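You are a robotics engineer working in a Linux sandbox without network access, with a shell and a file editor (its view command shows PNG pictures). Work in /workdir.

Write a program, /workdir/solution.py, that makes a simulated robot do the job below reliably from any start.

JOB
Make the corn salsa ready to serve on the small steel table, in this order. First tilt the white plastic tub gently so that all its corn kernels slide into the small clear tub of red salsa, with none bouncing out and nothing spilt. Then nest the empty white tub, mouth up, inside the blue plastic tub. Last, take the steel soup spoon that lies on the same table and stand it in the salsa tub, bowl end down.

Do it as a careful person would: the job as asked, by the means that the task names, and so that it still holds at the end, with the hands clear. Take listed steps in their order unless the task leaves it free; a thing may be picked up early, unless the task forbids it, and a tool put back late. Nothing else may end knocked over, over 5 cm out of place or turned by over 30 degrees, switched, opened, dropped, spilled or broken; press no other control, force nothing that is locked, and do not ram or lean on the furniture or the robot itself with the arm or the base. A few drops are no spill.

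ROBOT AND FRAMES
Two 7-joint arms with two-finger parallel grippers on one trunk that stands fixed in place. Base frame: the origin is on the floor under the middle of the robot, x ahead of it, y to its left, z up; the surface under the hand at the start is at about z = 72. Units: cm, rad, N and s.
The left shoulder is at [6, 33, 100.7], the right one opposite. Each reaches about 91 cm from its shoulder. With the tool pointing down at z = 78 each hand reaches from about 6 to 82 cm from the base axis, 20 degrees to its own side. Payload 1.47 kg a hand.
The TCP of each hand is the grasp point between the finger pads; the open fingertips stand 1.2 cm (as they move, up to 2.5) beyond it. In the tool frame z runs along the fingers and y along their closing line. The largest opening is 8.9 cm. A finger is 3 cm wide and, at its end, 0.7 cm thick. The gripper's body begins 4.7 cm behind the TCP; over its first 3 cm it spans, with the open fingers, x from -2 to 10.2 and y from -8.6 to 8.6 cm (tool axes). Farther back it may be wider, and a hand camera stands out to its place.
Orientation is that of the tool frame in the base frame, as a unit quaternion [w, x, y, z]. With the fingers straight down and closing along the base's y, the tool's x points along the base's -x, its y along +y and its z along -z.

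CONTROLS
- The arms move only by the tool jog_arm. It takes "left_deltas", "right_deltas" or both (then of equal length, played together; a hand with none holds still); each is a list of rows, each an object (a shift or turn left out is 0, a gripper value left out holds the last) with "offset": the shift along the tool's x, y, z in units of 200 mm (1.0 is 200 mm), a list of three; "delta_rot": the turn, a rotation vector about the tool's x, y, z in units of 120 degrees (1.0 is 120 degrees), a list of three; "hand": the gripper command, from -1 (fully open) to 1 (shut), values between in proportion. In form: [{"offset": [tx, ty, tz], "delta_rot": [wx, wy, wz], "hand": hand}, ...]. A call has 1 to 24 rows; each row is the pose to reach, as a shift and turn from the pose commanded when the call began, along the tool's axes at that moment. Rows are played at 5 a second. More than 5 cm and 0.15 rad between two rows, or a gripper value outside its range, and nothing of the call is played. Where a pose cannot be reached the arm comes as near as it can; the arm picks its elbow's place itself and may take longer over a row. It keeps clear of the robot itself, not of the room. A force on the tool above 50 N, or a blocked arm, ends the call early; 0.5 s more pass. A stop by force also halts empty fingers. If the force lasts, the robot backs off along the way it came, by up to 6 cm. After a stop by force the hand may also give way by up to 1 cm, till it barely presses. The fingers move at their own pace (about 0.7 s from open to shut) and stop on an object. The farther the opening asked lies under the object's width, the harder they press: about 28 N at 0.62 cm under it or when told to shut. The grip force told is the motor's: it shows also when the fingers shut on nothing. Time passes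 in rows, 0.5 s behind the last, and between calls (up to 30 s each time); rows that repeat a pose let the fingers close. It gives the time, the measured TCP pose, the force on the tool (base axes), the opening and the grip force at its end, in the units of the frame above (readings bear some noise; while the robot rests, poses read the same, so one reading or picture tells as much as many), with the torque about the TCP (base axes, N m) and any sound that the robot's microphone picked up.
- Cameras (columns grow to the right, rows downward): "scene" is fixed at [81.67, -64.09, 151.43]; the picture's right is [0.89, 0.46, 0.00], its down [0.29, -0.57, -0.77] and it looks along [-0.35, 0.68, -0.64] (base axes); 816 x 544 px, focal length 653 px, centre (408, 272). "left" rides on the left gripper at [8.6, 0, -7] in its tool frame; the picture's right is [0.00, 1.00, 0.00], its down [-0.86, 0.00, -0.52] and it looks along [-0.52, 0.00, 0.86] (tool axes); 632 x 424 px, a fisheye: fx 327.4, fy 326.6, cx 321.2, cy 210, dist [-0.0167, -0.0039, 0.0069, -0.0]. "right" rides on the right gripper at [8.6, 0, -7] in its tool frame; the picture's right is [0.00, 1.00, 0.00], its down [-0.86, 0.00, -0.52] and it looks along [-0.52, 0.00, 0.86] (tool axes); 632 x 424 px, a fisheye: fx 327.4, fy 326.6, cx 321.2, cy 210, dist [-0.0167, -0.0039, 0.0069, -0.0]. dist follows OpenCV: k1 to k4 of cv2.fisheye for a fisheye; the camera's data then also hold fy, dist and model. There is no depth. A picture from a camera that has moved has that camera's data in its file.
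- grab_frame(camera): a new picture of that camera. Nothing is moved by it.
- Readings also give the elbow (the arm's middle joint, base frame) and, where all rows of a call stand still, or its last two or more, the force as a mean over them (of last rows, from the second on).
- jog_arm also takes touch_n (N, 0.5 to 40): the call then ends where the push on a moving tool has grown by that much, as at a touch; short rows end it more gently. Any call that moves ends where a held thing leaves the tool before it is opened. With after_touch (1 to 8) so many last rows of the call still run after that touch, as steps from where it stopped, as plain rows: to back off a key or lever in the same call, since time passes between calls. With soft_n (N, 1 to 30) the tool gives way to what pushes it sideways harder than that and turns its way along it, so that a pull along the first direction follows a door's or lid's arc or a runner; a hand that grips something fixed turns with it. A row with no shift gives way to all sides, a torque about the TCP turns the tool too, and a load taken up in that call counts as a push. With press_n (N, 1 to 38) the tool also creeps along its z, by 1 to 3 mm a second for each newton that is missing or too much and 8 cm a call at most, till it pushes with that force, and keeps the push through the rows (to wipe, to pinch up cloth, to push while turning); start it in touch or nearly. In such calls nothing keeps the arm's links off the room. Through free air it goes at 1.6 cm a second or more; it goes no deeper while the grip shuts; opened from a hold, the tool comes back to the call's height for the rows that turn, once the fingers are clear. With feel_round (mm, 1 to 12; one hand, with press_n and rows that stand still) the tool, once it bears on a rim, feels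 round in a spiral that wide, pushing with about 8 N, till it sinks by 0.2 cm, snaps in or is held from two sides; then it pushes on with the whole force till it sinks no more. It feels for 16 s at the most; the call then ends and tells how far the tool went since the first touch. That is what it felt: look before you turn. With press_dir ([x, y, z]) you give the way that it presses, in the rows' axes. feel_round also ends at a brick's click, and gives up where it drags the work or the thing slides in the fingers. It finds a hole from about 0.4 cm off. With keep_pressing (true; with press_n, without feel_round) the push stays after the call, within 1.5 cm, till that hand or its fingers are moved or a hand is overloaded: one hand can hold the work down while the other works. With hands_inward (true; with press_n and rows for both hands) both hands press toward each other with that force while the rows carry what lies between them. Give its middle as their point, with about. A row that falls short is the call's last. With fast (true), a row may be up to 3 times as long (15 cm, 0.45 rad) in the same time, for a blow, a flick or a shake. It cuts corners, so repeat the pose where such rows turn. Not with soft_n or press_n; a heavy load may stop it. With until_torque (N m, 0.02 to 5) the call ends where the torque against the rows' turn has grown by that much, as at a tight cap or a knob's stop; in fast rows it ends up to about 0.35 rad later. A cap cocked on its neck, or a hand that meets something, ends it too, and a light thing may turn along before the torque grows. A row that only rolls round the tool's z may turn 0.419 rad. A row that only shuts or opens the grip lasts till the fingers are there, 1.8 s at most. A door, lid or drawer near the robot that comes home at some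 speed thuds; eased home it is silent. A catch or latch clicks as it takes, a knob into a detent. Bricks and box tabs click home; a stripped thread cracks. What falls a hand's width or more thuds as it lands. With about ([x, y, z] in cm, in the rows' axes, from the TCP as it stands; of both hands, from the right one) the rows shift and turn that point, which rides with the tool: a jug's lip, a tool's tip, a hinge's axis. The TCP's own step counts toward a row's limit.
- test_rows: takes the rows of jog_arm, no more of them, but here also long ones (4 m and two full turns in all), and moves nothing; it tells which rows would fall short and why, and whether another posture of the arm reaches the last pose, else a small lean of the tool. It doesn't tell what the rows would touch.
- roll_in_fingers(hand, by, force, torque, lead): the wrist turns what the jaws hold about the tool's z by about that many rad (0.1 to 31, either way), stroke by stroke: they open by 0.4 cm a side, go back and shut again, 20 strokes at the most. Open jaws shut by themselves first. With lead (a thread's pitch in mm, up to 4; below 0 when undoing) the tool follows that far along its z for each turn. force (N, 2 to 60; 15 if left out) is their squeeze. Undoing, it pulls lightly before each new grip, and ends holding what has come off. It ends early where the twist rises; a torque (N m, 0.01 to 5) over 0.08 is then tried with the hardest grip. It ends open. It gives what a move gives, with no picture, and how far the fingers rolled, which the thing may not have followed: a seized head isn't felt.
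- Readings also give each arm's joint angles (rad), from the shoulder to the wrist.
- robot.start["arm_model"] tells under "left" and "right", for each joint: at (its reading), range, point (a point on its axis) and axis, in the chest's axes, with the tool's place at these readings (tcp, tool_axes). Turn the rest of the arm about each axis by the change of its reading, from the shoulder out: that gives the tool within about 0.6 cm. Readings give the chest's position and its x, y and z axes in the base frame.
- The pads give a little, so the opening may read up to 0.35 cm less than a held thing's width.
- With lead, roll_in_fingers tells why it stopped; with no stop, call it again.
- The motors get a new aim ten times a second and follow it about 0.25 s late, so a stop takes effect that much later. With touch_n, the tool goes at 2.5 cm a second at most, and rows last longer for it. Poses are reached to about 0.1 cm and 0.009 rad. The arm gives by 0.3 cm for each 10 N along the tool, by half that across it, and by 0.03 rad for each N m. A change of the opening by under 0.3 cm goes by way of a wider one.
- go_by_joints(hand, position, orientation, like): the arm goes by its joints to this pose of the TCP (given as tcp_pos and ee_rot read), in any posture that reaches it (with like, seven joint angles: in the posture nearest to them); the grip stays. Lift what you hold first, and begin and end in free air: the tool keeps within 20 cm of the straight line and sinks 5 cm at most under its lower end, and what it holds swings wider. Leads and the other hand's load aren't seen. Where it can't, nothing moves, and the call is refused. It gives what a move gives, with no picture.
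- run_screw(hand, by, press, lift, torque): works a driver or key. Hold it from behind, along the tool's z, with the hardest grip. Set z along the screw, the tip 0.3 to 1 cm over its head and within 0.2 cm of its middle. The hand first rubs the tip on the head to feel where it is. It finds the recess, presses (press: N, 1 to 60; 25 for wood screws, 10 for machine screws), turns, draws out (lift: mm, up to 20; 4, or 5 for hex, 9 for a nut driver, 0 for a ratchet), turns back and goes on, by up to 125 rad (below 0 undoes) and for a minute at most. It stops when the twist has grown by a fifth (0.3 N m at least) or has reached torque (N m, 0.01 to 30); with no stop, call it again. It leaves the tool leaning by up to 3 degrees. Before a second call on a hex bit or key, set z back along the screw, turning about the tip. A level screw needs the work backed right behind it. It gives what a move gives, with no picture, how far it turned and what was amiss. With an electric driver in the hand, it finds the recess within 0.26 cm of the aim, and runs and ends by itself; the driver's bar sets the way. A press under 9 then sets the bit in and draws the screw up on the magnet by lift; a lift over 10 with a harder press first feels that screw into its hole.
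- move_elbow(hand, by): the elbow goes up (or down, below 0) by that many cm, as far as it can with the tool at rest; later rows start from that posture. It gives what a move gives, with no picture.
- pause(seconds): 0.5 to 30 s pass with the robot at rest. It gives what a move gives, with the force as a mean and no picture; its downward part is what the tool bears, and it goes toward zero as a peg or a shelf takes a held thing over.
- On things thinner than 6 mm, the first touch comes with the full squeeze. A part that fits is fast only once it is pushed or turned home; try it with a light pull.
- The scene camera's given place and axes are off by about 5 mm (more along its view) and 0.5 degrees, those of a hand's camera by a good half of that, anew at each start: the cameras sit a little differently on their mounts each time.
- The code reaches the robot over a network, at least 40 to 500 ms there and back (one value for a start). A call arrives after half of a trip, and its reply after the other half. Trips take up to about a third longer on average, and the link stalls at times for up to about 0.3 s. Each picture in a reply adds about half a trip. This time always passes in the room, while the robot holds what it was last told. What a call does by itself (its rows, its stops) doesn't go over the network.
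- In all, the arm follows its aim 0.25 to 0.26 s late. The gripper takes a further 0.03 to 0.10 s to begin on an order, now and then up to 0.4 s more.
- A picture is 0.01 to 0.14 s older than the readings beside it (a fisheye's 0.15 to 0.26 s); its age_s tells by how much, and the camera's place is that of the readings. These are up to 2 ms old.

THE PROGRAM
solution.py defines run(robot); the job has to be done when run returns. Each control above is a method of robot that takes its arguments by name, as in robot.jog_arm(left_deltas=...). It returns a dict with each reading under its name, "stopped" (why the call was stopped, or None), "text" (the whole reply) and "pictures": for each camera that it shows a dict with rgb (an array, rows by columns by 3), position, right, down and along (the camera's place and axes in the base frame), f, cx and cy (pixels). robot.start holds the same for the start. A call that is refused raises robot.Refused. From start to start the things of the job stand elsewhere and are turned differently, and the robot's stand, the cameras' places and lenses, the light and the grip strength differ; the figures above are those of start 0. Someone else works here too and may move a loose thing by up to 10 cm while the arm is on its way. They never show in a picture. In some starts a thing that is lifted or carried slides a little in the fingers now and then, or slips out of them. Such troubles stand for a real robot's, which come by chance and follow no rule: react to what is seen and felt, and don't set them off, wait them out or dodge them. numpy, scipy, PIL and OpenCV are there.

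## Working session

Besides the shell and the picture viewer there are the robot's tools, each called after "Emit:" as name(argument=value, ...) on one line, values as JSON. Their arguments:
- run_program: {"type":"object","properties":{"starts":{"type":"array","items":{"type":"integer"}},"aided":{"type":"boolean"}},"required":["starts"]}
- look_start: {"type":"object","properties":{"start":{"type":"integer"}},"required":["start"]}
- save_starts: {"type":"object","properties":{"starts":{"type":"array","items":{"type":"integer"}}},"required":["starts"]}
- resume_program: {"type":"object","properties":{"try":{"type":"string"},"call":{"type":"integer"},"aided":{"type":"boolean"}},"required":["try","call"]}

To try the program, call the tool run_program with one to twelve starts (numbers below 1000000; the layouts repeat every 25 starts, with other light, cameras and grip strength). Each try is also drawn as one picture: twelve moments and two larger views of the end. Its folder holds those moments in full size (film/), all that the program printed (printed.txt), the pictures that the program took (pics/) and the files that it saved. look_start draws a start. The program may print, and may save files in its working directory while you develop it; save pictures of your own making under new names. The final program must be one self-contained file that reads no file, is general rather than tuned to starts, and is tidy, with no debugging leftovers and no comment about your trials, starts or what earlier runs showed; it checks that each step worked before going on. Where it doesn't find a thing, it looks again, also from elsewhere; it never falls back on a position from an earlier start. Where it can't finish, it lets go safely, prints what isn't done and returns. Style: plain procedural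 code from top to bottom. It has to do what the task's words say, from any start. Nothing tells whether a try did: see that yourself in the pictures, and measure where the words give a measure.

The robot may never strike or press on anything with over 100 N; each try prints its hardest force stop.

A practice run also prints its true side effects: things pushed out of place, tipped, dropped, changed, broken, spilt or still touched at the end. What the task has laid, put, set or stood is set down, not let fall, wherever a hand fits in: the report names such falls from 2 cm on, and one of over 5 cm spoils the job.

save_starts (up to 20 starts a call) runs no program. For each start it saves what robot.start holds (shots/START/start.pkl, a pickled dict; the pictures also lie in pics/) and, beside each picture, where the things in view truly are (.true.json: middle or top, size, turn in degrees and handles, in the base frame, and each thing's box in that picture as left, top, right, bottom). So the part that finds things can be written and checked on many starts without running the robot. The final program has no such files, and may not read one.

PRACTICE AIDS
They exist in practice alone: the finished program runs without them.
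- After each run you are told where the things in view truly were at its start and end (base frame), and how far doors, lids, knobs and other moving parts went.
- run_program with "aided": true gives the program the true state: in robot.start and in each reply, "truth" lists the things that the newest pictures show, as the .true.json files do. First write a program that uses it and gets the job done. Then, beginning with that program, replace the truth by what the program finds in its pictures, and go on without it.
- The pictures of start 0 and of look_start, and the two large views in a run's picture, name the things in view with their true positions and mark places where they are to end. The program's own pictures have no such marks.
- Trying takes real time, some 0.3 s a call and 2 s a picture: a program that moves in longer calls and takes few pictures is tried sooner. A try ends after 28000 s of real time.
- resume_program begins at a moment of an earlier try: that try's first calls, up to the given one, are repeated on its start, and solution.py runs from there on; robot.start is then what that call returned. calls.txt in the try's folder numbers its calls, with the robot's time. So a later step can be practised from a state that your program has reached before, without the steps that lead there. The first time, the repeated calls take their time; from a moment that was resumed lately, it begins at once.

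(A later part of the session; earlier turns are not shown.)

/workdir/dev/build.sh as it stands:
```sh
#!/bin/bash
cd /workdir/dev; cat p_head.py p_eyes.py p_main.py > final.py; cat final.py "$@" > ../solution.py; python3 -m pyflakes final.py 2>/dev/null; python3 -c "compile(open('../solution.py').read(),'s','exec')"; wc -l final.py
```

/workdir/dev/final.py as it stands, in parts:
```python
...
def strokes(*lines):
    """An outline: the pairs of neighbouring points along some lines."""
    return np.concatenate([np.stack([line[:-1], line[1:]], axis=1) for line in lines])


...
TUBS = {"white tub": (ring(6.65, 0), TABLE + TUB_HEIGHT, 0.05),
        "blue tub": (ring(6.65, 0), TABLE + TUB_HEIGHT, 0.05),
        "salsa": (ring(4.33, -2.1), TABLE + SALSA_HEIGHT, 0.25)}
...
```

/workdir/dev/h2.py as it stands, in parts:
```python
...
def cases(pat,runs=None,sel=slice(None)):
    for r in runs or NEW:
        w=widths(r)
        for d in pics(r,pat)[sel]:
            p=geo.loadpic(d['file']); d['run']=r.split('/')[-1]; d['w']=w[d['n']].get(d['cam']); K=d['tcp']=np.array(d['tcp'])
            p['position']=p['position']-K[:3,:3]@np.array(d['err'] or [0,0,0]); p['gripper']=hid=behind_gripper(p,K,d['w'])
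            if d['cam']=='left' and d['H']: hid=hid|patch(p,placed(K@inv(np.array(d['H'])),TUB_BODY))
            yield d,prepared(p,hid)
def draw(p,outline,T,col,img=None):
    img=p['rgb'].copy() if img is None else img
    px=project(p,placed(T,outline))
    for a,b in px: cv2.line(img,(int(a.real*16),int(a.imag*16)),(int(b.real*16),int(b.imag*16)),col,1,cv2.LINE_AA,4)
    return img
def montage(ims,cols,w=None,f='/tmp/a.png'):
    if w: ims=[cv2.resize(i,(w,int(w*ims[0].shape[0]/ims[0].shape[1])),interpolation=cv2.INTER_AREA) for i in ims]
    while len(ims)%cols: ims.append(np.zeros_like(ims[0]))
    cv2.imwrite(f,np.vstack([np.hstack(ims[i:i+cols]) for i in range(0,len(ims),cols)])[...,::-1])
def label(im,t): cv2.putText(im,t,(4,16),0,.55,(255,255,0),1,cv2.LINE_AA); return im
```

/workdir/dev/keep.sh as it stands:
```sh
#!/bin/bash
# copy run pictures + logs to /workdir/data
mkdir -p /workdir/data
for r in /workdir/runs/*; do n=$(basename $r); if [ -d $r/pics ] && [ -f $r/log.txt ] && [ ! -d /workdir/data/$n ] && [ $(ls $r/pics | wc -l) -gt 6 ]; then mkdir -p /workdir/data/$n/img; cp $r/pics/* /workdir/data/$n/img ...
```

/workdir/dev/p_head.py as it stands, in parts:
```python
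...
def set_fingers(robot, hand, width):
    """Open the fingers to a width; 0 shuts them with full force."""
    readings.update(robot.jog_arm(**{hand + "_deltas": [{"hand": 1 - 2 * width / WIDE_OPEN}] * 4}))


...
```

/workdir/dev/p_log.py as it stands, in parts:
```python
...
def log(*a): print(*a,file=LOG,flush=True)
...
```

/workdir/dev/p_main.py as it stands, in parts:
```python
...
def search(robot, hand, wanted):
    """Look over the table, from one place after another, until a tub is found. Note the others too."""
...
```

View /workdir/runs/021_start88/film.png

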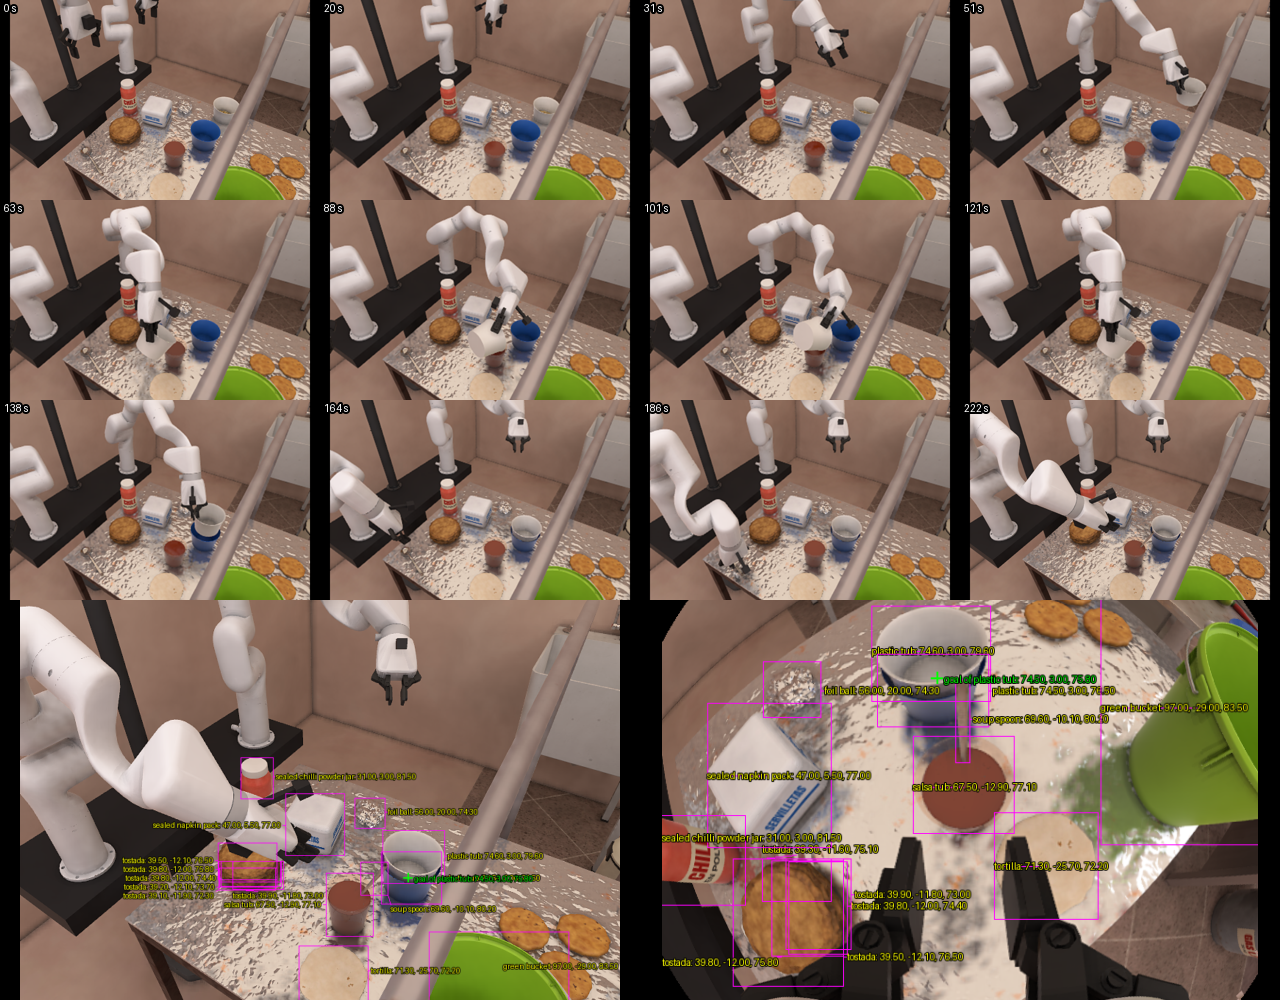

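```bash
cd /workdir/dev; cat > t_grip.py <<'EOF'

# ======== spoon only, with forced grips
import os
def pour_corn(robot):
    log('cwd',os.getcwd(),[k for k in robot.start if not k.startswith(('left','right'))])
    set_fingers(robot,'left',3.6); search(robot,'left','salsa')
def nest_tub(robot): pass
_hg=handle_grip
def handle_grip(lean,along,roll): return _hg(*FORCED)
EOF
echo "FORCED=(15,4.2,0)" > t_arg.py; ./build.sh t_grip.py t_arg.py p_log.py
cd /workdir; python3 - <<'EOF'
import glob,json
for r in sorted(glob.glob('data/01[89]*')+glob.glob('data/020*')):
    L=[json.loads(l[4:]) for l in open(r+'/log.txt') if l.startswith('PIC')]
    sp=[d['truth']['soup spoon'][0] for d in L if 'soup spoon' in d['truth']][0]
    sa=[d['truth']['salsa tub'][0] for d in L if 'salsa tub' in d['truth']][0]
    print(r,int(r.split('start')[1])%25,sp[0][:2],sp[2],sa[0][:2])
EOF
grep -l "left the tool" /workdir/runs/*/log.txt /workdir/runs/*/printed.txt 2>/dev/null | head -20
```

```text
791 final.py
data/018_start75 0 [31.7, -25.5] 152.0 [57.7, -10.3]
data/018_start76 1 [48.7, -27.6] -51.0 [57.7, -0.8]
data/019_start77 2 [31.3, -26.3] 39.0 [52.5, -20.6]
data/019_start78 3 [43.7, -22.0] 146.0 [69.6, -2.0]
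data/019_start79 4 [44.8, -22.2] -3.0 [52.5, -6.6]
data/019_start80 5 [31.9, -34.6] -14.0 [52.9, -23.1]
data/019_start81 6 [45.3, -23.2] 179.0 [55.6, -6.8]
data/019_start82 7 [33.3, -30.4] -149.0 [61.2, -3.1]
data/020_start83 8 [46.7, -25.1] -4.0 [53.1, -15.2]
data/020_start84 9 [48.3, -28.6] -179.0 [55.4, -12.7]
data/020_start85 10 [39.8, -30.7] -19.0 [53.8, -14.8]
data/020_start86 11 [38.9, -28.0] -19.0 [52.5, -6.6]
data/020_start87 12 [46.5, -25.7] 169.0 [52.5, -8.5]
data/020_start88 13 [37.9, -32.5] 162.0 [67.5, -12.9]
data/020_start89 14 [34.0, -26.7] 179.0 [53.2, -4.8]
/workdir/runs/010_start5/log.txt
/workdir/runs/011_start9/log.txt
/workdir/runs/012_start3/log.txt
/workdir/runs/012_start9/log.txt
/workdir/runs/020_start85/log.txt
/workdir/runs/004_start0/printed.txt
```

Emit:
run_program(starts=[100,101,102,103], aided=true)

```text
start 100: the program crashed; ended at 36 s after 16 calls; force stops 0; side effects: none; picture: runs/022_start100/film.png
truly, at the start (base frame, cm): plastic tub middle [72.2, 29.0, 76.5], turned -90.0 degrees; salsa tub middle [57.7, -10.3, 77.1], turned 175.0 degrees; plastic tub middle [70.4, 4.8, 76.5], turned 15.0 degrees; soup spoon middle [31.7, -25.5, 72.9], turned 152.0 degrees; sealed chilli powder jar middle [31.0, 8.0, 81.5], turned 90.0 degrees; sealed napkin pack middle [47.0, 10.5, 77.0], turned 102.0 degrees; foil ball middle [56.0, 25.0, 74.3], turned 120.0 degrees; tostada middle [39.4, -7.1, 76.5], turned 30.0 degrees; tostada middle [39.8, -7.0, 75.8], turned -20.0 degrees; tostada middle [39.3, -6.6, 75.1], turned -70.0 degrees; tostada middle [39.8, -7.0, 74.4], turned -120.0 degrees; tostada middle [39.2, -7.1, 73.7], turned -170.0 degrees; tostada middle [39.9, -6.8, 73.0], turned 140.0 degrees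; tostada middle [39.1, -6.9, 72.3], turned 90.0 degrees
truly, at the end (base frame, cm): plastic tub middle [72.2, 29.0, 76.5], turned -90.0 degrees; salsa tub middle [57.7, -10.3, 77.1], turned 175.0 degrees; plastic tub middle [70.4, 4.8, 76.5], turned 15.0 degrees; soup spoon middle [31.7, -25.5, 72.9], turned 152.0 degrees; sealed napkin pack middle [47.0, 10.5, 77.0], turned 102.0 degrees; foil ball middle [56.0, 25.0, 74.3], turned 120.0 degrees; sealed chilli powder jar middle [31.0, 8.0, 81.5], turned 90.0 degrees; tostada middle [39.4, -7.1, 76.5], turned 30.0 degrees; tostada middle [39.8, -7.0, 75.8], turned -20.0 degrees
Traceback (most recent call last):
  File "solution.py", line 854, in run
    wrap_robot(robot); t=time.process_time(); _run(robot); log('cpu',time.process_time()-t)
                                              ~~~~^^^^^^^
  File "solution.py", line 785, in run
    if succeeds(robot, step):
       ~~~~~~~~^^^^^^^^^^^^^
  File "solution.py", line 767, in succeeds
    action(robot, *arguments)
    ~~~~~~^^^^^^^^^^^^^^^^^^^
  File "solution.py", line 841, in g
    after(a,r,QS[n:]); return r
    ~~~~~^^^^^^^^^^^^
  File "solution.py", line 851, in <lambda>
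    spy('nest_tub',lambda a,r,q: log('  nested',np.round(q[-1],2),(places['white tub']-places['blue tub'])[:3,3].round(2)))
                                                         ~^^^^
IndexError: list index out of range

start 101: the program crashed; ended at 35 s after 16 calls; force stops 0; side effects: none; picture: runs/022_start101/film.png
truly, at the start (base frame, cm): plastic tub middle [75.7, 25.8, 76.5], turned -175.0 degrees; salsa tub middle [57.7, -0.8, 77.1], turned -164.0 degrees; plastic tub middle [75.8, 5.5, 76.5], turned -150.0 degrees; soup spoon middle [48.7, -27.6, 72.9], turned -51.0 degrees; tostada middle [34.4, -7.1, 76.5], turned 30.0 degrees; tostada middle [34.8, -7.0, 75.8], turned -20.0 degrees; tostada middle [34.3, -6.6, 75.1], turned -70.0 degrees; tostada middle [34.8, -7.0, 74.4], turned -120.0 degrees; tostada middle [34.2, -7.1, 73.7], turned -170.0 degrees; tostada middle [34.9, -6.8, 73.0], turned 140.0 degrees; sealed chilli powder jar middle [26.0, 8.0, 81.5], turned 90.0 degrees; tostada middle [34.1, -6.9, 72.3], turned 90.0 degrees; sealed napkin pack middle [42.0, 10.5, 77.0], turned 102.0 degrees
truly, at the end (base frame, cm): plastic tub middle [75.7, 25.8, 76.5], turned -175.0 degrees; salsa tub middle [57.7, -0.8, 77.1], turned -164.0 degrees; plastic tub middle [75.8, 5.5, 76.5], turned -150.0 degrees; soup spoon middle [48.7, -27.6, 72.9], turned -51.0 degrees; foil ball middle [51.0, 25.0, 74.3], turned 120.0 degrees; sealed napkin pack middle [42.0, 10.5, 77.0], turned 102.0 degrees
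Traceback (most recent call last):
  File "solution.py", line 854, in run
    wrap_robot(robot); t=time.process_time(); _run(robot); log('cpu',time.process_time()-t)
                                              ~~~~^^^^^^^
  File "solution.py", line 785, in run
    if succeeds(robot, step):
       ~~~~~~~~^^^^^^^^^^^^^
  File "solution.py", line 767, in succeeds
    action(robot, *arguments)
    ~~~~~~^^^^^^^^^^^^^^^^^^^
  File "solution.py", line 841, in g
    after(a,r,QS[n:]); return r
    ~~~~~^^^^^^^^^^^^
  File "solution.py", line 851, in <lambda>
    spy('nest_tub',lambda a,r,q: log('  nested',np.round(q[-1],2),(places['white tub']-places['blue tub'])[:3,3].round(2)))
                                                         ~^^^^
IndexError: list index out of range

start 102: the program crashed; ended at 33 s after 16 calls; force stops 0; side effects: none; picture: runs/022_start102/film.png
truly, at the start (base frame, cm): plastic tub middle [90.5, 26.0, 76.5], turned -179.0 degrees; salsa tub middle [52.5, -20.6, 77.1], turned -176.0 degrees; plastic tub middle [68.0, 10.8, 76.5], turned -119.0 degrees; soup spoon middle [31.3, -26.3, 72.9], turned 39.0 degrees; tostada middle [34.4, -7.1, 76.5], turned 30.0 degrees; tostada middle [34.8, -7.0, 75.8], turned -20.0 degrees; tostada middle [34.3, -6.6, 75.1], turned -70.0 degrees; sealed chilli powder jar middle [26.0, 8.0, 81.5], turned 90.0 degrees; tostada middle [34.8, -7.0, 74.4], turned -120.0 degrees
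truly, at the end (base frame, cm): plastic tub middle [90.5, 26.0, 76.5], turned -179.0 degrees; salsa tub middle [52.5, -20.6, 77.1], turned -176.0 degrees; plastic tub middle [68.0, 10.8, 76.5], turned -119.0 degrees; soup spoon middle [31.3, -26.3, 72.9], turned 39.0 degrees; foil ball middle [51.0, 25.0, 74.3], turned 120.0 degrees; sealed napkin pack middle [42.0, 10.5, 77.0], turned 102.0 degrees
Traceback (most recent call last):
  File "solution.py", line 854, in run
    wrap_robot(robot); t=time.process_time(); _run(robot); log('cpu',time.process_time()-t)
                                              ~~~~^^^^^^^
  File "solution.py", line 785, in run
    if succeeds(robot, step):
       ~~~~~~~~^^^^^^^^^^^^^
  File "solution.py", line 767, in succeeds
    action(robot, *arguments)
    ~~~~~~^^^^^^^^^^^^^^^^^^^
  File "solution.py", line 841, in g
    after(a,r,QS[n:]); return r
    ~~~~~^^^^^^^^^^^^
  File "solution.py", line 851, in <lambda>
    spy('nest_tub',lambda a,r,q: log('  nested',np.round(q[-1],2),(places['white tub']-places['blue tub'])[:3,3].round(2)))
                                                         ~^^^^
IndexError: list index out of range

start 103: the program crashed; ended at 36 s after 16 calls; force stops 0; side effects: none; picture: runs/022_start103/film.png
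truly, at the start (base frame, cm): plastic tub middle [82.6, 29.8, 76.5], turned 130.0 degrees; salsa tub middle [69.6, -2.0, 77.1], turned 3.0 degrees; plastic tub middle [77.0, 12.0, 76.5], turned 90.0 degrees; soup spoon middle [43.7, -22.0, 72.9], turned 146.0 degrees; sealed chilli powder jar middle [31.0, 13.0, 81.5], turned 90.0 degrees; sealed napkin pack middle [47.0, 15.5, 77.0], turned 102.0 degrees; tostada middle [39.4, -2.1, 76.5], turned 30.0 degrees; tostada middle [39.8, -2.0, 75.8], turned -20.0 degrees; tostada middle [39.3, -1.6, 75.1], turned -70.0 degrees
truly, at the end (base frame, cm): plastic tub middle [82.6, 29.8, 76.5], turned 130.0 degrees; salsa tub middle [69.6, -2.0, 77.1], turned 3.0 degrees; plastic tub middle [77.0, 12.0, 76.5], turned 90.0 degrees; soup spoon middle [43.7, -22.0, 72.9], turned 146.0 degrees; sealed napkin pack middle [47.0, 15.5, 77.0], turned 102.0 degrees; foil ball middle [56.0, 30.0, 74.3], turned 120.0 degrees; sealed chilli powder jar middle [31.0, 13.0, 81.5], turned 90.0 degrees; tostada middle [39.4, -2.1, 76.5], turned 30.0 degrees; tostada middle [39.8, -2.0, 75.8], turned -20.0 degrees; tostada middle [39.3, -1.6, 75.1], turned -70.0 degrees; tostada middle [39.8, -2.0, 74.4], turned -120.0 degrees; tostada middle [39.2, -2.1, 73.7], turned -170.0 degrees; tostada middle [39.9, -1.8, 73.0], turned 140.0 degrees
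Traceback (most recent call last):
  File "solution.py", line 854, in run
    wrap_robot(robot); t=time.process_time(); _run(robot); log('cpu',time.process_time()-t)
                                              ~~~~^^^^^^^
  File "solution.py", line 785, in run
    if succeeds(robot, step):
       ~~~~~~~~^^^^^^^^^^^^^
  File "solution.py", line 767, in succeeds
    action(robot, *arguments)
    ~~~~~~^^^^^^^^^^^^^^^^^^^
  File "solution.py", line 841, in g
    after(a,r,QS[n:]); return r
    ~~~~~^^^^^^^^^^^^
  File "solution.py", line 851, in <lambda>
    spy('nest_tub',lambda a,r,q: log('  nested',np.round(q[-1],2),(places['white tub']-places['blue tub'])[:3,3].round(2)))
                                                         ~^^^^
IndexError: list index out of range
```

```bash
cd /workdir/dev; grep cwd ../runs/022_start100/log.txt; ./build.sh p_log.py t_grip.py t_arg.py; grep -h "left the tool" ../runs/010_start5/log.txt ../runs/011_start9/log.txt ../runs/012_start[39]/log.txt ../runs/020_start85/log.txt | cut -c1-260
```

```text
cwd /workdir/runs/022_start100 ['stopped', 'text', 'clock', 'chest position', 'chest axes', 'truth', 'pictures', 'arm_model']
791 final.py
STOP stopped in row 3 (right hand): the held thing left the tool; the commanded pose is now the
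STOP stopped in row 3 (right hand): the held thing left the tool; the commanded pose is now the
STOP stopped in row 1 (right hand): the held thing left the tool; the commanded pose is now the
STOP stopped in row 6 (right hand): the held thing left the tool; the commanded pose is now the
STOP stopped in row 6 (right hand): the held thing left the tool; the commanded pose is now the
79 jog right 175.2 [36.25, -29.39, 81.13] w 0.0 q [0.3, 0.1, -0.0, 2.4, 3.0, -0.5, 0.7] elb [13, -31, 129] F [-0.1, -0.2, 0.5] take_spoon<stand_spoon stopped in row 8 (right hand): the held thing left the tool; the commanded pose 
```

Emit:
run_program(starts=[101,102,103,109], aided=true)

```text
start 101: the program ran to its end; ended at 369 s after 168 calls; force stops 1, the hardest at 50 N; side effects: none; picture: runs/023_start101/film.png
truly, at the start (base frame, cm): plastic tub middle [75.7, 25.8, 76.5], turned -175.0 degrees; salsa tub middle [57.7, -0.8, 77.1], turned -164.0 degrees; plastic tub middle [75.8, 5.5, 76.5], turned -150.0 degrees; soup spoon middle [48.7, -27.6, 72.9], turned -51.0 degrees; tostada middle [34.4, -7.1, 76.5], turned 30.0 degrees; tostada middle [34.8, -7.0, 75.8], turned -20.0 degrees; tostada middle [34.3, -6.6, 75.1], turned -70.0 degrees; tostada middle [34.8, -7.0, 74.4], turned -120.0 degrees; tostada middle [34.2, -7.1, 73.7], turned -170.0 degrees; tostada middle [34.9, -6.8, 73.0], turned 140.0 degrees; sealed chilli powder jar middle [26.0, 8.0, 81.5], turned 90.0 degrees; tostada middle [34.1, -6.9, 72.3], turned 90.0 degrees; sealed napkin pack middle [42.0, 10.5, 77.0], turned 102.0 degrees
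truly, at the end (base frame, cm): plastic tub middle [75.7, 25.8, 76.5], turned -175.0 degrees; salsa tub middle [58.0, -0.7, 77.1], turned -165.0 degrees; plastic tub middle [75.8, 5.5, 76.5], turned -150.0 degrees; soup spoon middle [50.0, -3.4, 72.9], turned -87.0 degrees; sealed napkin pack middle [42.0, 10.5, 77.0], turned 102.0 degrees; tostada middle [34.4, -7.1, 76.5], turned 30.0 degrees; tostada middle [34.8, -7.0, 75.8], turned -20.0 degrees; tostada middle [34.3, -6.6, 75.1], turned -70.0 degrees; tostada middle [34.8, -7.0, 74.4], turned -120.0 degrees; tostada middle [34.9, -6.8, 73.0], turned 140.0 degrees; sealed chilli powder jar middle [26.0, 8.0, 81.5], turned 90.0 degrees; foil ball middle [51.0, 25.0, 74.3], turned 120.0 degrees; tortilla middle [66.3, -20.7, 72.2]
stand_spoon: the salsa is not where it was seen
stand_spoon: the salsa is not where it was seen
stand_spoon: the salsa is not where it was seen
stand_spoon: the spoon is not where it was seen
stand_spoon: the salsa is not where it was seen
stand_spoon: the spoon is not in the fingers
stand_spoon: stopped in row 4 (right hand): the force on the tool passed its limit at 50 N (the readings are from after the stop); the commanded pose is now the measured one
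stand_spoon: the hand met something above the spoon
stand_spoon: the hand met something above the spoon
Not done: standing the spoon in the salsa.

start 102: the program ran to its end; ended at 321 s after 148 calls; force stops 0; side effects: none; picture: runs/023_start102/film.png
truly, at the start (base frame, cm): plastic tub middle [90.5, 26.0, 76.5], turned -179.0 degrees; salsa tub middle [52.5, -20.6, 77.1], turned -176.0 degrees; plastic tub middle [68.0, 10.8, 76.5], turned -119.0 degrees; soup spoon middle [31.3, -26.3, 72.9], turned 39.0 degrees; tostada middle [34.4, -7.1, 76.5], turned 30.0 degrees; tostada middle [34.8, -7.0, 75.8], turned -20.0 degrees; tostada middle [34.3, -6.6, 75.1], turned -70.0 degrees; sealed chilli powder jar middle [26.0, 8.0, 81.5], turned 90.0 degrees; tostada middle [34.8, -7.0, 74.4], turned -120.0 degrees
truly, at the end (base frame, cm): plastic tub middle [90.5, 26.0, 76.5], turned -179.0 degrees; salsa tub middle [52.5, -20.6, 77.1], turned -176.0 degrees; plastic tub middle [68.0, 10.8, 76.5], turned -119.0 degrees; soup spoon middle [31.2, -26.6, 72.9], turned 39.0 degrees; foil ball middle [51.0, 25.0, 74.3], turned 120.0 degrees; tostada middle [34.4, -7.1, 76.5], turned 30.0 degrees; tostada middle [34.8, -7.0, 75.8], turned -20.0 degrees; tostada middle [34.3, -6.6, 75.1], turned -70.0 degrees; tostada middle [34.8, -7.0, 74.4], turned -120.0 degrees; tostada middle [34.2, -7.1, 73.7], turned -170.0 degrees; tostada middle [34.9, -6.8, 73.0], turned 140.0 degrees; tostada middle [34.1, -6.9, 72.3], turned 90.0 degrees; sealed napkin pack middle [42.0, 10.5, 77.0], turned 102.0 degrees; sealed chilli powder jar middle [26.0, 8.0, 81.5], turned 90.0 degrees
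stand_spoon: the salsa is not where it was seen
stand_spoon: the salsa is not where it was seen
stand_spoon: the salsa is not where it was seen
stand_spoon: the salsa is not where it was seen
stand_spoon: the salsa is not where it was seen
stand_spoon: the salsa is not where it was seen
stand_spoon: the salsa is not where it was seen
stand_spoon: the salsa is not where it was seen
stand_spoon: the salsa is not where it was seen
Not done: standing the spoon in the salsa.

start 103: the program ran to its end; ended at 315 s after 132 calls; force stops 0; side effects: none; picture: runs/023_start103/film.png
truly, at the start (base frame, cm): plastic tub middle [82.6, 29.8, 76.5], turned 130.0 degrees; salsa tub middle [69.6, -2.0, 77.1], turned 3.0 degrees; plastic tub middle [77.0, 12.0, 76.5], turned 90.0 degrees; soup spoon middle [43.7, -22.0, 72.9], turned 146.0 degrees; sealed chilli powder jar middle [31.0, 13.0, 81.5], turned 90.0 degrees; sealed napkin pack middle [47.0, 15.5, 77.0], turned 102.0 degrees; tostada middle [39.4, -2.1, 76.5], turned 30.0 degrees; tostada middle [39.8, -2.0, 75.8], turned -20.0 degrees; tostada middle [39.3, -1.6, 75.1], turned -70.0 degrees
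truly, at the end (base frame, cm): plastic tub middle [82.6, 29.8, 76.5], turned 130.0 degrees; salsa tub middle [69.6, -2.0, 77.1], turned 3.0 degrees; plastic tub middle [77.0, 12.0, 76.5], turned 90.0 degrees; soup spoon middle [43.7, -22.0, 72.9], turned 144.0 degrees; foil ball middle [56.0, 30.0, 74.3], turned 120.0 degrees; tostada middle [39.4, -2.1, 76.5], turned 30.0 degrees; sealed napkin pack middle [47.0, 15.5, 77.0], turned 102.0 degrees; tostada middle [39.8, -2.0, 75.8], turned -20.0 degrees; tostada middle [39.3, -1.6, 75.1], turned -70.0 degrees; tostada middle [39.8, -2.0, 74.4], turned -120.0 degrees; tostada middle [39.2, -2.1, 73.7], turned -170.0 degrees; tostada middle [39.9, -1.8, 73.0], turned 140.0 degrees; tostada middle [39.1, -1.9, 72.3], turned 90.0 degrees; tortilla middle [71.3, -15.7, 72.2]
truly, parts that move: bucket handle turns from 93 (shut) to -93 (open) degrees: 93 at the start, 93 to 93 on the way, 93 at the end
stand_spoon: the salsa is not where it was seen
stand_spoon: the salsa is not where it was seen
stand_spoon: the salsa is not where it was seen
stand_spoon: the salsa is not where it was seen
stand_spoon: the salsa is not where it was seen
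stand_spoon: the salsa is not where it was seen
stand_spoon: the salsa is not where it was seen
stand_spoon: the salsa is not where it was seen
stand_spoon: the salsa is not where it was seen
Not done: standing the spoon in the salsa.

start 109: the program ran to its end; ended at 248 s after 129 calls; force stops 0; side effects: none; picture: runs/023_start109/film.png
truly, at the start (base frame, cm): plastic tub middle [85.1, 21.1, 76.5], turned 76.0 degrees; salsa tub middle [55.4, -12.7, 77.1], turned -164.0 degrees; plastic tub middle [73.6, -3.4, 76.5], turned -12.0 degrees; soup spoon middle [48.3, -28.6, 72.9], turned -179.0 degrees; tostada middle [34.5, -12.1, 76.5], turned 30.0 degrees; tostada middle [34.8, -12.0, 75.8], turned -20.0 degrees; tostada middle [34.3, -11.6, 75.1], turned -70.0 degrees; tostada middle [34.8, -12.0, 74.4], turned -120.0 degrees; sealed chilli powder jar middle [26.0, 3.0, 81.5], turned 90.0 degrees; tostada middle [34.2, -12.1, 73.7], turned -170.0 degrees; tostada middle [34.9, -11.8, 73.0], turned 140.0 degrees; tostada middle [34.1, -11.9, 72.3], turned 90.0 degrees; sealed napkin pack middle [42.0, 5.5, 77.0], turned 102.0 degrees
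truly, at the end (base frame, cm): plastic tub middle [85.1, 21.1, 76.5], turned 76.0 degrees; salsa tub middle [55.4, -12.7, 77.1], turned -164.0 degrees; plastic tub middle [73.6, -3.4, 76.5], turned -12.0 degrees; soup spoon middle [48.4, -28.5, 72.9], turned -178.0 degrees; tortilla middle [66.3, -25.7, 72.2]; foil ball middle [51.0, 20.0, 74.3], turned 120.0 degrees; tostada middle [34.5, -12.1, 76.5], turned 30.0 degrees; tostada middle [34.8, -12.0, 75.8], turned -20.0 degrees; tostada middle [34.8, -12.0, 74.4], turned -120.0 degrees; tostada middle [34.3, -11.6, 75.1], turned -70.0 degrees; tostada middle [34.2, -12.1, 73.7], turned -170.0 degrees; tostada middle [34.9, -11.8, 73.0], turned 140.0 degrees; tostada middle [34.1, -11.9, 72.3], turned 90.0 degrees; sealed napkin pack middle [42.0, 5.5, 77.0], turned 102.0 degrees; green bucket middle [92.0, -29.0, 83.5], turned 140.0 degrees; sealed chilli powder jar middle [26.0, 3.0, 81.5], turned 90.0 degrees
stand_spoon: the salsa is not where it was seen
stand_spoon: the salsa is not where it was seen
stand_spoon: the salsa is not where it was seen
stand_spoon: the salsa is not where it was seen
stand_spoon: the salsa is not where it was seen
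stand_spoon: the salsa is not where it was seen
stand_spoon: the salsa is not where it was seen
stand_spoon: the salsa is not where it was seen
stand_spoon: the salsa is not where it was seen
Not done: standing the spoon in the salsa.
```

```bash
cd /workdir; dev/keep.sh; cat > dev/e11.py <<'EOF'
exec(open('/workdir/dev/h2.py').read())
ims=[]
for r in ('101','102','103','109'):
    for d,p in cases('right:^stand_spoon',['/workdir/data/023_start'+r],slice(0,3)):
        im=p['rgb'].copy()
        if 'salsa' in d['places']: im=draw(p,strokes(TUBS['salsa'][0]),np.array(d['places']['salsa']),(0,255,0))
        ims.append(label(im,f"{r} {d['n']}"))
print(len(ims))
montage(ims,3,420)
EOF
cat dev/pics.py; sed -i 's/right:^stand_spoon/right:stand_spoon$/' dev/e11.py; grep -v "^PIC" runs/023_start101/log.txt | grep -v likeness | cut -c1-190 | sed -n '30,75p'
```

```text
import sys,json,glob,os,re
def pics(run,pat=''):
    out=[]; files=[f for f in sorted(glob.glob(run+('/img' if os.path.isdir(run+'/img') else '/pics')+'/*.png')) if '/000_' not in f]
    L=[json.loads(l[4:]) for l in open(run+'/log.txt') if l.startswith('PIC')]
    for d,f in zip(L,files):
        d['file']=f; assert d['cam'] in os.path.basename(f),(run,f)
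        if re.search(pat,d['cam']+':'+d['tag']): out.append(d)
    return out
if __name__=='__main__':
    print(' '.join(d['file'] for r in sys.argv[2:] for d in pics(r,sys.argv[1])))
31 jog right 73.0 [46.67, -25.05, 88.81] w 2.88 q [2.4, -0.9, -1.8, 1.7, 2.5, -1.3, 1.6] elb [28, -45, 117] F [0.0, -0.5, 0.0] take_spoon<stand_spoon 
33 jog right 75.0 [46.13, -24.41, 82.62] w 2.88 q [2.5, -1.0, -1.9, 1.7, 2.4, -1.2, 1.6] elb [29, -45, 115] F [-0.1, 0.6, 0.6] take_spoon<stand_spoon 
35 jog right 78.3 [46.35, -24.5, 77.21] w 2.88 q [2.5, -1.1, -2.0, 1.8, 2.4, -1.1, 1.6] elb [30, -45, 113] F [-0.7, -0.6, 0.2] take_spoon<stand_spoon 
37 jog right 81.9 [46.4, -24.79, 74.81] w 2.88 q [2.5, -1.1, -2.0, 1.7, 2.3, -1.0, 1.6] elb [31, -45, 112] F [0.1, -0.5, 1.1] take_spoon<stand_spoon stopped in row 13 (right hand): the force
38 jog right 84.0 [46.4, -24.77, 74.83] w 1.0 q [2.5, -1.1, -2.0, 1.7, 2.3, -1.0, 1.6] elb [31, -45, 112] F [-0.3, 0.7, -0.5] take_spoon<stand_spoon 
39 jog right 86.9 [46.38, -24.72, 83.88] w 1.0 q [2.5, -1.0, -1.9, 1.7, 2.4, -1.2, 1.6] elb [29, -45, 116] F [-0.4, -0.7, -1.2] take_spoon<stand_spoon 
40 jog right 89.2 [46.47, -24.75, 96.7] w 1.0 q [2.4, -0.9, -1.7, 1.5, 2.6, -1.5, 1.6] elb [27, -44, 119] F [0.1, 0.2, -0.2] take_spoon<stand_spoon 
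41 jog right 90.9 [46.43, -24.77, 96.88] w 1.0 q [2.5, -0.7, -1.7, 1.7, 2.4, -1.4, 1.7] elb [25, -42, 123] F [-0.3, 0.0, -1.0] take_spoon<stand_spoon 
42 jog right 95.0 [54.74, -8.23, 100.61] w 1.0 q [2.2, -1.0, -1.5, 1.9, 2.7, -0.5, 2.5] elb [25, -51, 116] F [-0.2, -0.1, -1.2] stand_spoon 
  match salsa q 0.00 None
44 jog right 98.0 [43.98, -27.97, 105.86] w 1.0 q [1.3, -0.6, -1.0, 2.1, 2.9, -0.8, 2.8] elb [6, -48, 126] F [0.6, -0.7, -0.2] search<stand_spoon 
  match salsa q 0.52 ([57.82, -0.66, 82.62], [0.12, 0.14])
46 jog right 101.0 [54.72, -7.95, 100.61] w 0.93 q [2.2, -1.0, -1.5, 1.9, 2.7, -0.4, 2.4] elb [24, -50, 116] F [-0.5, 0.7, -0.5] stand_spoon 
  match salsa q 0.00 None
48 jog right 104.0 [43.88, -28.0, 106.13] w 0.93 q [1.3, -0.6, -1.0, 2.1, 2.9, -0.9, 2.8] elb [6, -48, 126] F [0.5, -0.2, -0.7] search<stand_spoon 
  match salsa q 0.49 ([57.96, -0.4, 82.14], [0.26, 0.4])
50 jog right 107.0 [54.96, -7.92, 100.47] w 0.93 q [2.2, -1.0, -1.5, 1.8, 2.7, -0.5, 2.4] elb [25, -50, 116] F [0.9, 0.0, -0.3] stand_spoon 
  match salsa q 0.00 None
52 jog right 113.0 [46.5, -24.78, 89.05] w 0.93 q [2.4, -1.1, -1.6, 1.7, 2.3, -1.4, 1.8] elb [29, -47, 113] F [0.2, 0.3, 0.1] put_back 
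53 jog right 114.0 [46.39, -24.81, 88.84] w 0.93 q [2.4, -1.1, -1.6, 1.7, 2.3, -1.4, 1.8] elb [29, -47, 114] F [1.1, -0.1, -1.4] put_back 
54 jog right 119.5 [46.34, -24.84, 79.28] w 0.93 q [2.4, -1.2, -1.8, 1.8, 2.2, -1.2, 1.8] elb [30, -48, 110] F [0.5, -0.4, -1.6] put_back 
55 jog right 122.9 [46.41, -24.71, 75.24] w 0.93 q [2.4, -1.3, -1.8, 1.8, 2.1, -1.2, 1.8] elb [31, -47, 108] F [0.2, -0.3, 1.5] put_back stopped in row 12 (right hand): the force on the tool
56 jog right 124.6 [46.41, -24.71, 75.24] w 2.94 q [2.4, -1.3, -1.8, 1.8, 2.1, -1.2, 1.8] elb [31, -47, 108] F [-0.1, 0.3, -0.2] back_off<put_back 
57 jog right 128.9 [46.41, -24.57, 99.04] w 2.94 q [2.4, -1.0, -1.5, 1.5, 2.4, -1.6, 1.7] elb [28, -45, 116] F [0.0, -0.2, -0.8] back_off<put_back 
58 jog right 132.8 [47.89, -30.08, 107.97] w 2.94 q [1.7, -0.9, -0.8, 2.3, 1.8, -1.2, 1.2] elb [13, -53, 122] F [0.3, 0.3, -0.8] bend_wrist<take_spoon<stand_spoon 
59 go_ right 135.9 [48.01, -30.01, 107.93] w 2.94 q [-0.3, -0.8, 0.3, 2.7, 0.5, 0.4, -0.4] elb [-9, -27, 125] F [-0.6, 1.2, 0.5] change_posture<bend_wrist<take_spoon<stand_spoon 
60 jog right 138.0 [48.0, -30.01, 108.01] w 8.9 q [-0.3, -0.8, 0.3, 2.7, 0.5, 0.4, -0.4] elb [-9, -27, 125] F [0.4, -0.2, 0.9] search_spoon<take_spoon<stand_spoon 
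61 jog right 140.3 [43.89, -19.92, 94.0] w 8.9 q [-0.4, -0.5, 0.8, 2.6, 0.4, 0.7, 0.1] elb [-2, -26, 128] F [0.2, -0.3, 0.8] search_spoon<take_spoon<stand_spoon 
63 jog right 142.4 [42.09, -26.94, 90.07] w 8.9 q [-0.3, -0.6, 0.6, 2.9, 0.5, 0.4, -0.2] elb [-5, -26, 128] F [0.5, -0.3, -0.3] search_spoon<take_spoon<stand_spoon 
65 jog right 145.8 [38.01, -32.07, 91.94] w 8.9 q [-0.0, -0.6, -0.2, 2.8, 0.4, 0.8, -1.4] elb [-7, -33, 128] F [0.6, 0.1, -0.3] search_spoon<take_spoon<stand_spoon 
67 jog right 150.7 [37.99, -22.01, 93.94] w 8.9 q [-0.6, -0.9, 1.0, 2.6, 0.5, 1.0, 0.8] elb [-10, -18, 121] F [0.7, -0.3, -0.3] search_spoon<take_spoon<stand_spoon 
69 jog right 154.9 [37.92, -22.07, 101.97] w 8.9 q [-0.6, -1.0, 0.8, 2.4, 0.4, 1.2, 0.7] elb [-10, -18, 120] F [-0.3, -0.1, -0.3] take_spoon<stand_spoon 
70 jog right 156.8 [37.93, -22.07, 101.97] w 2.85 q [-0.6, -1.0, 0.8, 2.4, 0.4, 1.2, 0.7] elb [-10, -18, 120] F [-0.7, 0.0, 1.0] take_spoon<stand_spoon 
71 jog right 159.9 [48.01, -30.0, 107.97] w 2.85 q [-0.2, -0.7, 0.3, 2.7, 0.5, 0.4, -0.3] elb [-9, -28, 126] F [-0.3, 0.5, 0.4] bend_wrist<take_spoon<stand_spoon 
72 go_ right 163.1 [47.99, -30.03, 107.93] w 2.85 q [0.8, -0.4, -0.4, 2.2, 2.5, -0.7, 0.6] elb [2, -40, 129] F [-0.1, 0.3, -0.3] change_posture<bend_wrist<take_spoon<stand_spoon 
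73 jog right 168.4 [46.43, -24.53, 89.01] w 2.85 q [2.4, -0.9, -1.8, 1.7, 2.5, -1.3, 1.6] elb [28, -45, 117] F [0.3, -0.6, -0.3] take_spoon<stand_spoon 
75 jog right 170.3 [46.01, -24.34, 82.63] w 2.85 q [2.5, -1.0, -1.9, 1.7, 2.4, -1.2, 1.6] elb [29, -45, 115] F [0.1, -0.5, -0.8] take_spoon<stand_spoon 
77 jog right 173.6 [46.12, -24.28, 77.3] w 2.85 q [2.5, -1.0, -2.0, 1.8, 2.4, -1.1, 1.6] elb [30, -45, 114] F [0.2, 0.4, -0.5] take_spoon<stand_spoon 
79 jog right 178.1 [46.1, -24.33, 98.96] w 2.85 q [2.5, -0.8, -1.7, 1.5, 2.6, -1.5, 1.6] elb [26, -43, 120] F [0.1, -0.3, -0.1] back_off 
80 jog right 182.1 [48.07, -29.83, 108.14] w 2.85 q [1.5, -0.7, -0.8, 2.3, 1.9, -1.0, 1.1] elb [9, -50, 125] F [-0.1, -0.3, 0.6] bend_wrist<take_spoon<stand_spoon 
81 go_ right 185.0 [47.97, -30.02, 107.97] w 2.85 q [-0.3, -0.8, 0.3, 2.7, 0.5, 0.4, -0.4] elb [-9, -27, 125] F [0.2, 0.5, 0.2] change_posture<bend_wrist<take_spoon<stand_spoon 
82 jog right 186.9 [47.98, -30.01, 108.01] w 8.84 q [-0.3, -0.8, 0.3, 2.7, 0.5, 0.4, -0.4] elb [-9, -27, 125] F [0.9, -0.1, -0.1] search_spoon<take_spoon<stand_spoon 
83 jog right 189.2 [43.99, -19.95, 94.12] w 8.84 q [-0.4, -0.5, 0.8, 2.6, 0.4, 0.7, 0.1] elb [-2, -25, 128] F [0.4, 0.6, 0.1] search_spoon<take_spoon<stand_spoon 
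85 jog right 191.2 [42.11, -27.07, 90.0] w 8.84 q [-0.3, -0.6, 0.6, 2.9, 0.5, 0.4, -0.2] elb [-5, -26, 128] F [0.5, 0.0, 0.1] search_spoon<take_spoon<stand_spoon 
87 jog right 194.7 [37.8, -32.02, 91.91] w 8.84 q [-0.0, -0.6, -0.2, 2.8, 0.4, 0.8, -1.4] elb [-7, -33, 128] F [-0.6, -0.6, -0.9] search_spoon<take_spoon<stand_spoon 
89 jog right 199.5 [38.08, -21.94, 93.93] w 8.84 q [-0.6, -0.9, 1.0, 2.6, 0.5, 1.0, 0.8] elb [-10, -18, 121] F [0.3, -0.2, 0.6] search_spoon<take_spoon<stand_spoon 
```

```bash
cd /workdir; cat > dev/e11.py <<'EOF'
exec(open('/workdir/dev/h2.py').read())
ims=[]
for r in ('023_start101','023_start103','021_start88'):
    for d,p in cases('right:stand_spoon$',['/workdir/data/'+r],slice(0,2)):
        im=p['rgb'].copy()
        if 'salsa' in d['places']: im=draw(p,strokes(TUBS['salsa'][0]),np.array(d['places']['salsa']),(0,255,0))
        ims.append(label(im,f"{r} {d['n']}"))
montage(ims,3,420)
EOF
python3 dev/e11.py; grep -v "^PIC" runs/023_start101/log.txt | cut -c1-170 | awk '$1>=100 || $1=="likeness" || $1=="match"' | grep -n "" | sed -n '/ 10[0-9] /,$p' | head -0; grep -v "^PIC" runs/023_start101/log.txt | grep -v "search_spoon\|likeness 0.[01]" | sed -n '/^97 /,$p' | sed 's/elb[^F]*//' | cut -c1-175 | head -48
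```

```text
97 jog right 218.4 [37.6, -21.48, 82.82] w 2.91 q [2.4, -0.7, -1.9, 2.1, 2.6, -1.0, 1.6] F [0.0, -0.1, 1.2] take_spoon<stand_spoon 
  likeness 0.48 [ 40.  -24.1  72. ] -47 [[[40.1, -24.3, 72.9], 13, -49.0]]
99 jog right 221.9 [37.54, -21.45, 77.18] w 2.91 q [2.5, -0.8, -2.0, 2.1, 2.5, -0.8, 1.6] F [-0.4, 0.2, -0.3] take_spoon<stand_spoon 
  likeness 0.38 [ 40.  -24.1  71.8] -46 [[[40.1, -24.3, 72.9], 13, -49.0]]
101 jog right 225.3 [37.59, -21.63, 74.79] w 2.91 q [2.5, -0.8, -2.1, 2.1, 2.5, -0.8, 1.7] F [0.2, 0.0, 0.8] take_spoon<stand_spoon stopped in row 12 (right hand): the force o
102 jog right 227.2 [37.52, -21.52, 74.82] w 1.0 q [2.5, -0.8, -2.1, 2.1, 2.5, -0.8, 1.7] F [1.1, 0.6, 0.0] take_spoon<stand_spoon 
103 jog right 230.1 [37.56, -21.63, 83.78] w 1.0 q [2.4, -0.7, -1.9, 2.1, 2.6, -1.0, 1.6] F [0.5, -0.3, 0.2] take_spoon<stand_spoon 
104 jog right 232.4 [37.51, -21.26, 96.73] w 1.0 q [2.2, -0.6, -1.6, 1.9, 2.8, -1.3, 1.6] F [1.1, 0.6, -0.2] take_spoon<stand_spoon 
105 jog right 234.1 [37.49, -21.65, 96.91] w 1.0 q [2.2, -0.4, -1.5, 2.0, 2.7, -1.2, 1.6] F [-0.3, -0.2, -0.7] take_spoon<stand_spoon 
106 jog right 238.8 [44.04, -28.07, 106.0] w 1.0 q [1.3, -0.6, -1.0, 2.1, 2.8, -0.8, 2.8] F [-0.1, -0.5, -1.0] search<stand_spoon 
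  match salsa q 0.54 ([57.85, -0.62, 82.32], [0.15, 0.18])
108 jog right 241.8 [54.54, -7.79, 100.64] w 1.0 q [2.2, -1.0, -1.5, 1.9, 2.7, -0.5, 2.5] F [0.2, -0.5, -0.8] stand_spoon 
  match salsa q 0.00 None
110 jog right 244.7 [44.22, -28.12, 106.1] w 1.0 q [1.3, -0.6, -1.0, 2.0, 2.9, -0.9, 2.8] F [0.3, 0.3, -0.7] search<stand_spoon 
  match salsa q 0.52 ([57.85, -0.68, 82.44], [0.15, 0.12])
112 jog right 247.8 [54.66, -8.05, 100.42] w 0.32 q [2.2, -1.0, -1.5, 1.9, 2.7, -0.4, 2.5] F [-0.1, 0.2, -1.1] stand_spoon 
113 jog right 249.5 [54.67, -8.07, 100.4] w 2.88 q [2.2, -1.0, -1.5, 1.9, 2.7, -0.4, 2.5] F [-0.1, -0.2, 1.0] back_off<put_back  heard: thud
114 jog right 255.0 [48.13, -28.97, 107.77] w 2.88 q [1.7, -0.8, -0.9, 2.2, 1.9, -1.2, 1.2] F [-0.4, -0.3, 0.5] bend_wrist<take_spoon<stand_spoon 
115 jog right 256.2 [48.04, -30.03, 108.02] w 2.88 q [1.7, -0.9, -0.8, 2.3, 1.8, -1.2, 1.2] F [-0.4, -0.1, 0.7] bend_wrist<take_spoon<stand_spoon 
116 go_ right 259.3 [47.99, -30.03, 107.97] w 2.88 q [-0.3, -0.8, 0.3, 2.7, 0.5, 0.4, -0.4] F [-0.7, 0.8, 0.0] change_posture<bend_wrist<take_spoon<stand_spoon 
  likeness 0.20 [50.2 -3.8 72. ] -89 [[[50.0, -3.4, 72.9], 17, -87.0]]
126 jog right 278.6 [37.97, -22.01, 101.92] w 8.86 q [-0.6, -1.0, 0.8, 2.5, 0.4, 1.2, 0.8] F [-0.1, -0.3, 0.6] take_spoon<stand_spoon 
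127 jog right 280.7 [37.97, -22.01, 101.91] w 2.89 q [-0.6, -1.0, 0.8, 2.5, 0.4, 1.2, 0.8] F [0.2, -0.5, -0.4] take_spoon<stand_spoon 
128 jog right 286.2 [50.29, -0.2, 94.16] w 2.89 q [-0.2, 0.3, 0.8, 1.9, 0.0, 0.9, -1.0] F [-0.4, -0.5, -0.9] take_spoon<stand_spoon 
129 jog right 287.8 [50.06, -0.06, 88.6] w 2.89 q [-0.1, 0.4, 0.8, 2.0, -0.0, 0.7, -1.0] F [-0.2, 0.6, -0.1] take_spoon<stand_spoon 
  likeness 0.35 [50.  -3.2 72.3] -89 [[[50.0, -3.4, 72.9], 17, -87.0]]
131 jog right 289.4 [50.14, 0.18, 83.82] w 2.86 q [-0.1, 0.5, 0.7, 2.0, -0.1, 0.6, -0.9] F [0.2, -0.5, 0.7] take_spoon<stand_spoon stopped in row 4 (right hand): the force on 
132 jog right 292.8 [50.08, 0.08, 99.09] w 2.9 q [-0.2, 0.2, 0.8, 1.8, 0.1, 1.0, -1.0] F [0.9, -0.1, 0.4] back_off 
  likeness 0.21 [50.2 -3.7 72. ] -89 [[[50.0, -3.4, 72.9], 17, -87.0]]
142 jog right 313.7 [37.95, -21.98, 102.05] w 8.87 q [-0.6, -1.0, 0.8, 2.5, 0.4, 1.2, 0.7] F [0.5, -0.1, 0.4] take_spoon<stand_spoon 
143 jog right 316.0 [37.95, -21.98, 102.04] w 2.81 q [-0.6, -1.0, 0.8, 2.5, 0.4, 1.2, 0.7] F [0.7, -0.6, -0.1] take_spoon<stand_spoon 
144 jog right 321.9 [50.25, -0.03, 94.02] w 2.81 q [-0.2, 0.3, 0.9, 1.9, -0.0, 0.9, -1.0] F [-0.6, 0.6, 0.4] take_spoon<stand_spoon 
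145 jog right 323.4 [50.11, -0.15, 88.78] w 2.81 q [-0.2, 0.4, 0.8, 2.0, -0.1, 0.7, -1.0] F [0.2, -0.4, 0.0] take_spoon<stand_spoon 
  likeness 0.35 [49.9 -3.1 72.4] -89 [[[50.0, -3.4, 72.9], 17, -87.0]]
147 jog right 325.3 [49.95, 0.5, 82.65] w 2.81 q [-0.1, 0.5, 0.7, 2.0, -0.2, 0.6, -0.9] F [-0.1, -0.1, 0.2] take_spoon<stand_spoon 
  likeness 0.32 [49.9 -3.1 72.6] -89 [[[50.0, -3.4, 72.9], 17, -87.0]]
149 jog right 327.7 [49.87, 0.42, 80.66] w 2.81 q [-0.1, 0.5, 0.7, 2.0, -0.2, 0.6, -0.9] F [-0.5, 0.7, 1.8] take_spoon<stand_spoon stopped in row 7 (right hand): the force on 
150 jog right 331.4 [49.83, 0.27, 99.01] w 2.81 q [-0.2, 0.2, 0.9, 1.8, 0.1, 1.0, -1.0] F [-0.6, -0.5, -0.8] back_off 
  likeness 0.21 [50.1 -3.7 72.2] -89 [[[50.0, -3.4, 72.9], 17, -87.0]]
160 jog right 352.1 [38.06, -22.05, 101.95] w 8.88 q [-0.6, -1.0, 0.9, 2.4, 0.5, 1.2, 0.7] F [0.3, 0.1, 0.1] take_spoon<stand_spoon 
161 jog right 354.0 [38.06, -22.04, 101.93] w 2.83 q [-0.6, -1.0, 0.9, 2.4, 0.5, 1.2, 0.7] F [0.9, -0.3, 0.0] take_spoon<stand_spoon 
162 jog right 359.6 [50.04, -0.07, 94.33] w 2.83 q [-0.3, 0.3, 0.9, 1.9, -0.0, 0.9, -1.0] F [1.4, 0.2, 0.0] take_spoon<stand_spoon 
163 jog right 361.1 [49.89, -0.16, 88.87] w 2.83 q [-0.2, 0.4, 0.8, 2.0, -0.1, 0.7, -1.0] F [-0.3, 0.3, -1.1] take_spoon<stand_spoon 
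  likeness 0.33 [50.  -3.2 72.3] -89 [[[50.0, -3.4, 72.9], 17, -87.0]]
165 jog right 363.0 [49.94, 0.4, 82.84] w 2.83 q [-0.1, 0.5, 0.8, 2.0, -0.2, 0.6, -0.9] F [-0.2, -0.3, 0.0] take_spoon<stand_spoon 
  likeness 0.36 [49.9 -3.2 72.3] -89 [[[50.0, -3.4, 72.9], 17, -87.0]]
167 jog right 365.4 [50.02, 0.42, 80.87] w 2.83 q [-0.1, 0.5, 0.7, 2.0, -0.2, 0.6, -0.9] F [-0.1, 0.2, 0.1] take_spoon<stand_spoon stopped in row 6 (right hand): the force on 
168 jog right 369.1 [50.03, 0.34, 98.9] w 2.83 q [-0.2, 0.2, 0.9, 1.8, 0.0, 1.0, -1.0] F [-0.2, -0.3, -1.0] back_off<put_back 
```

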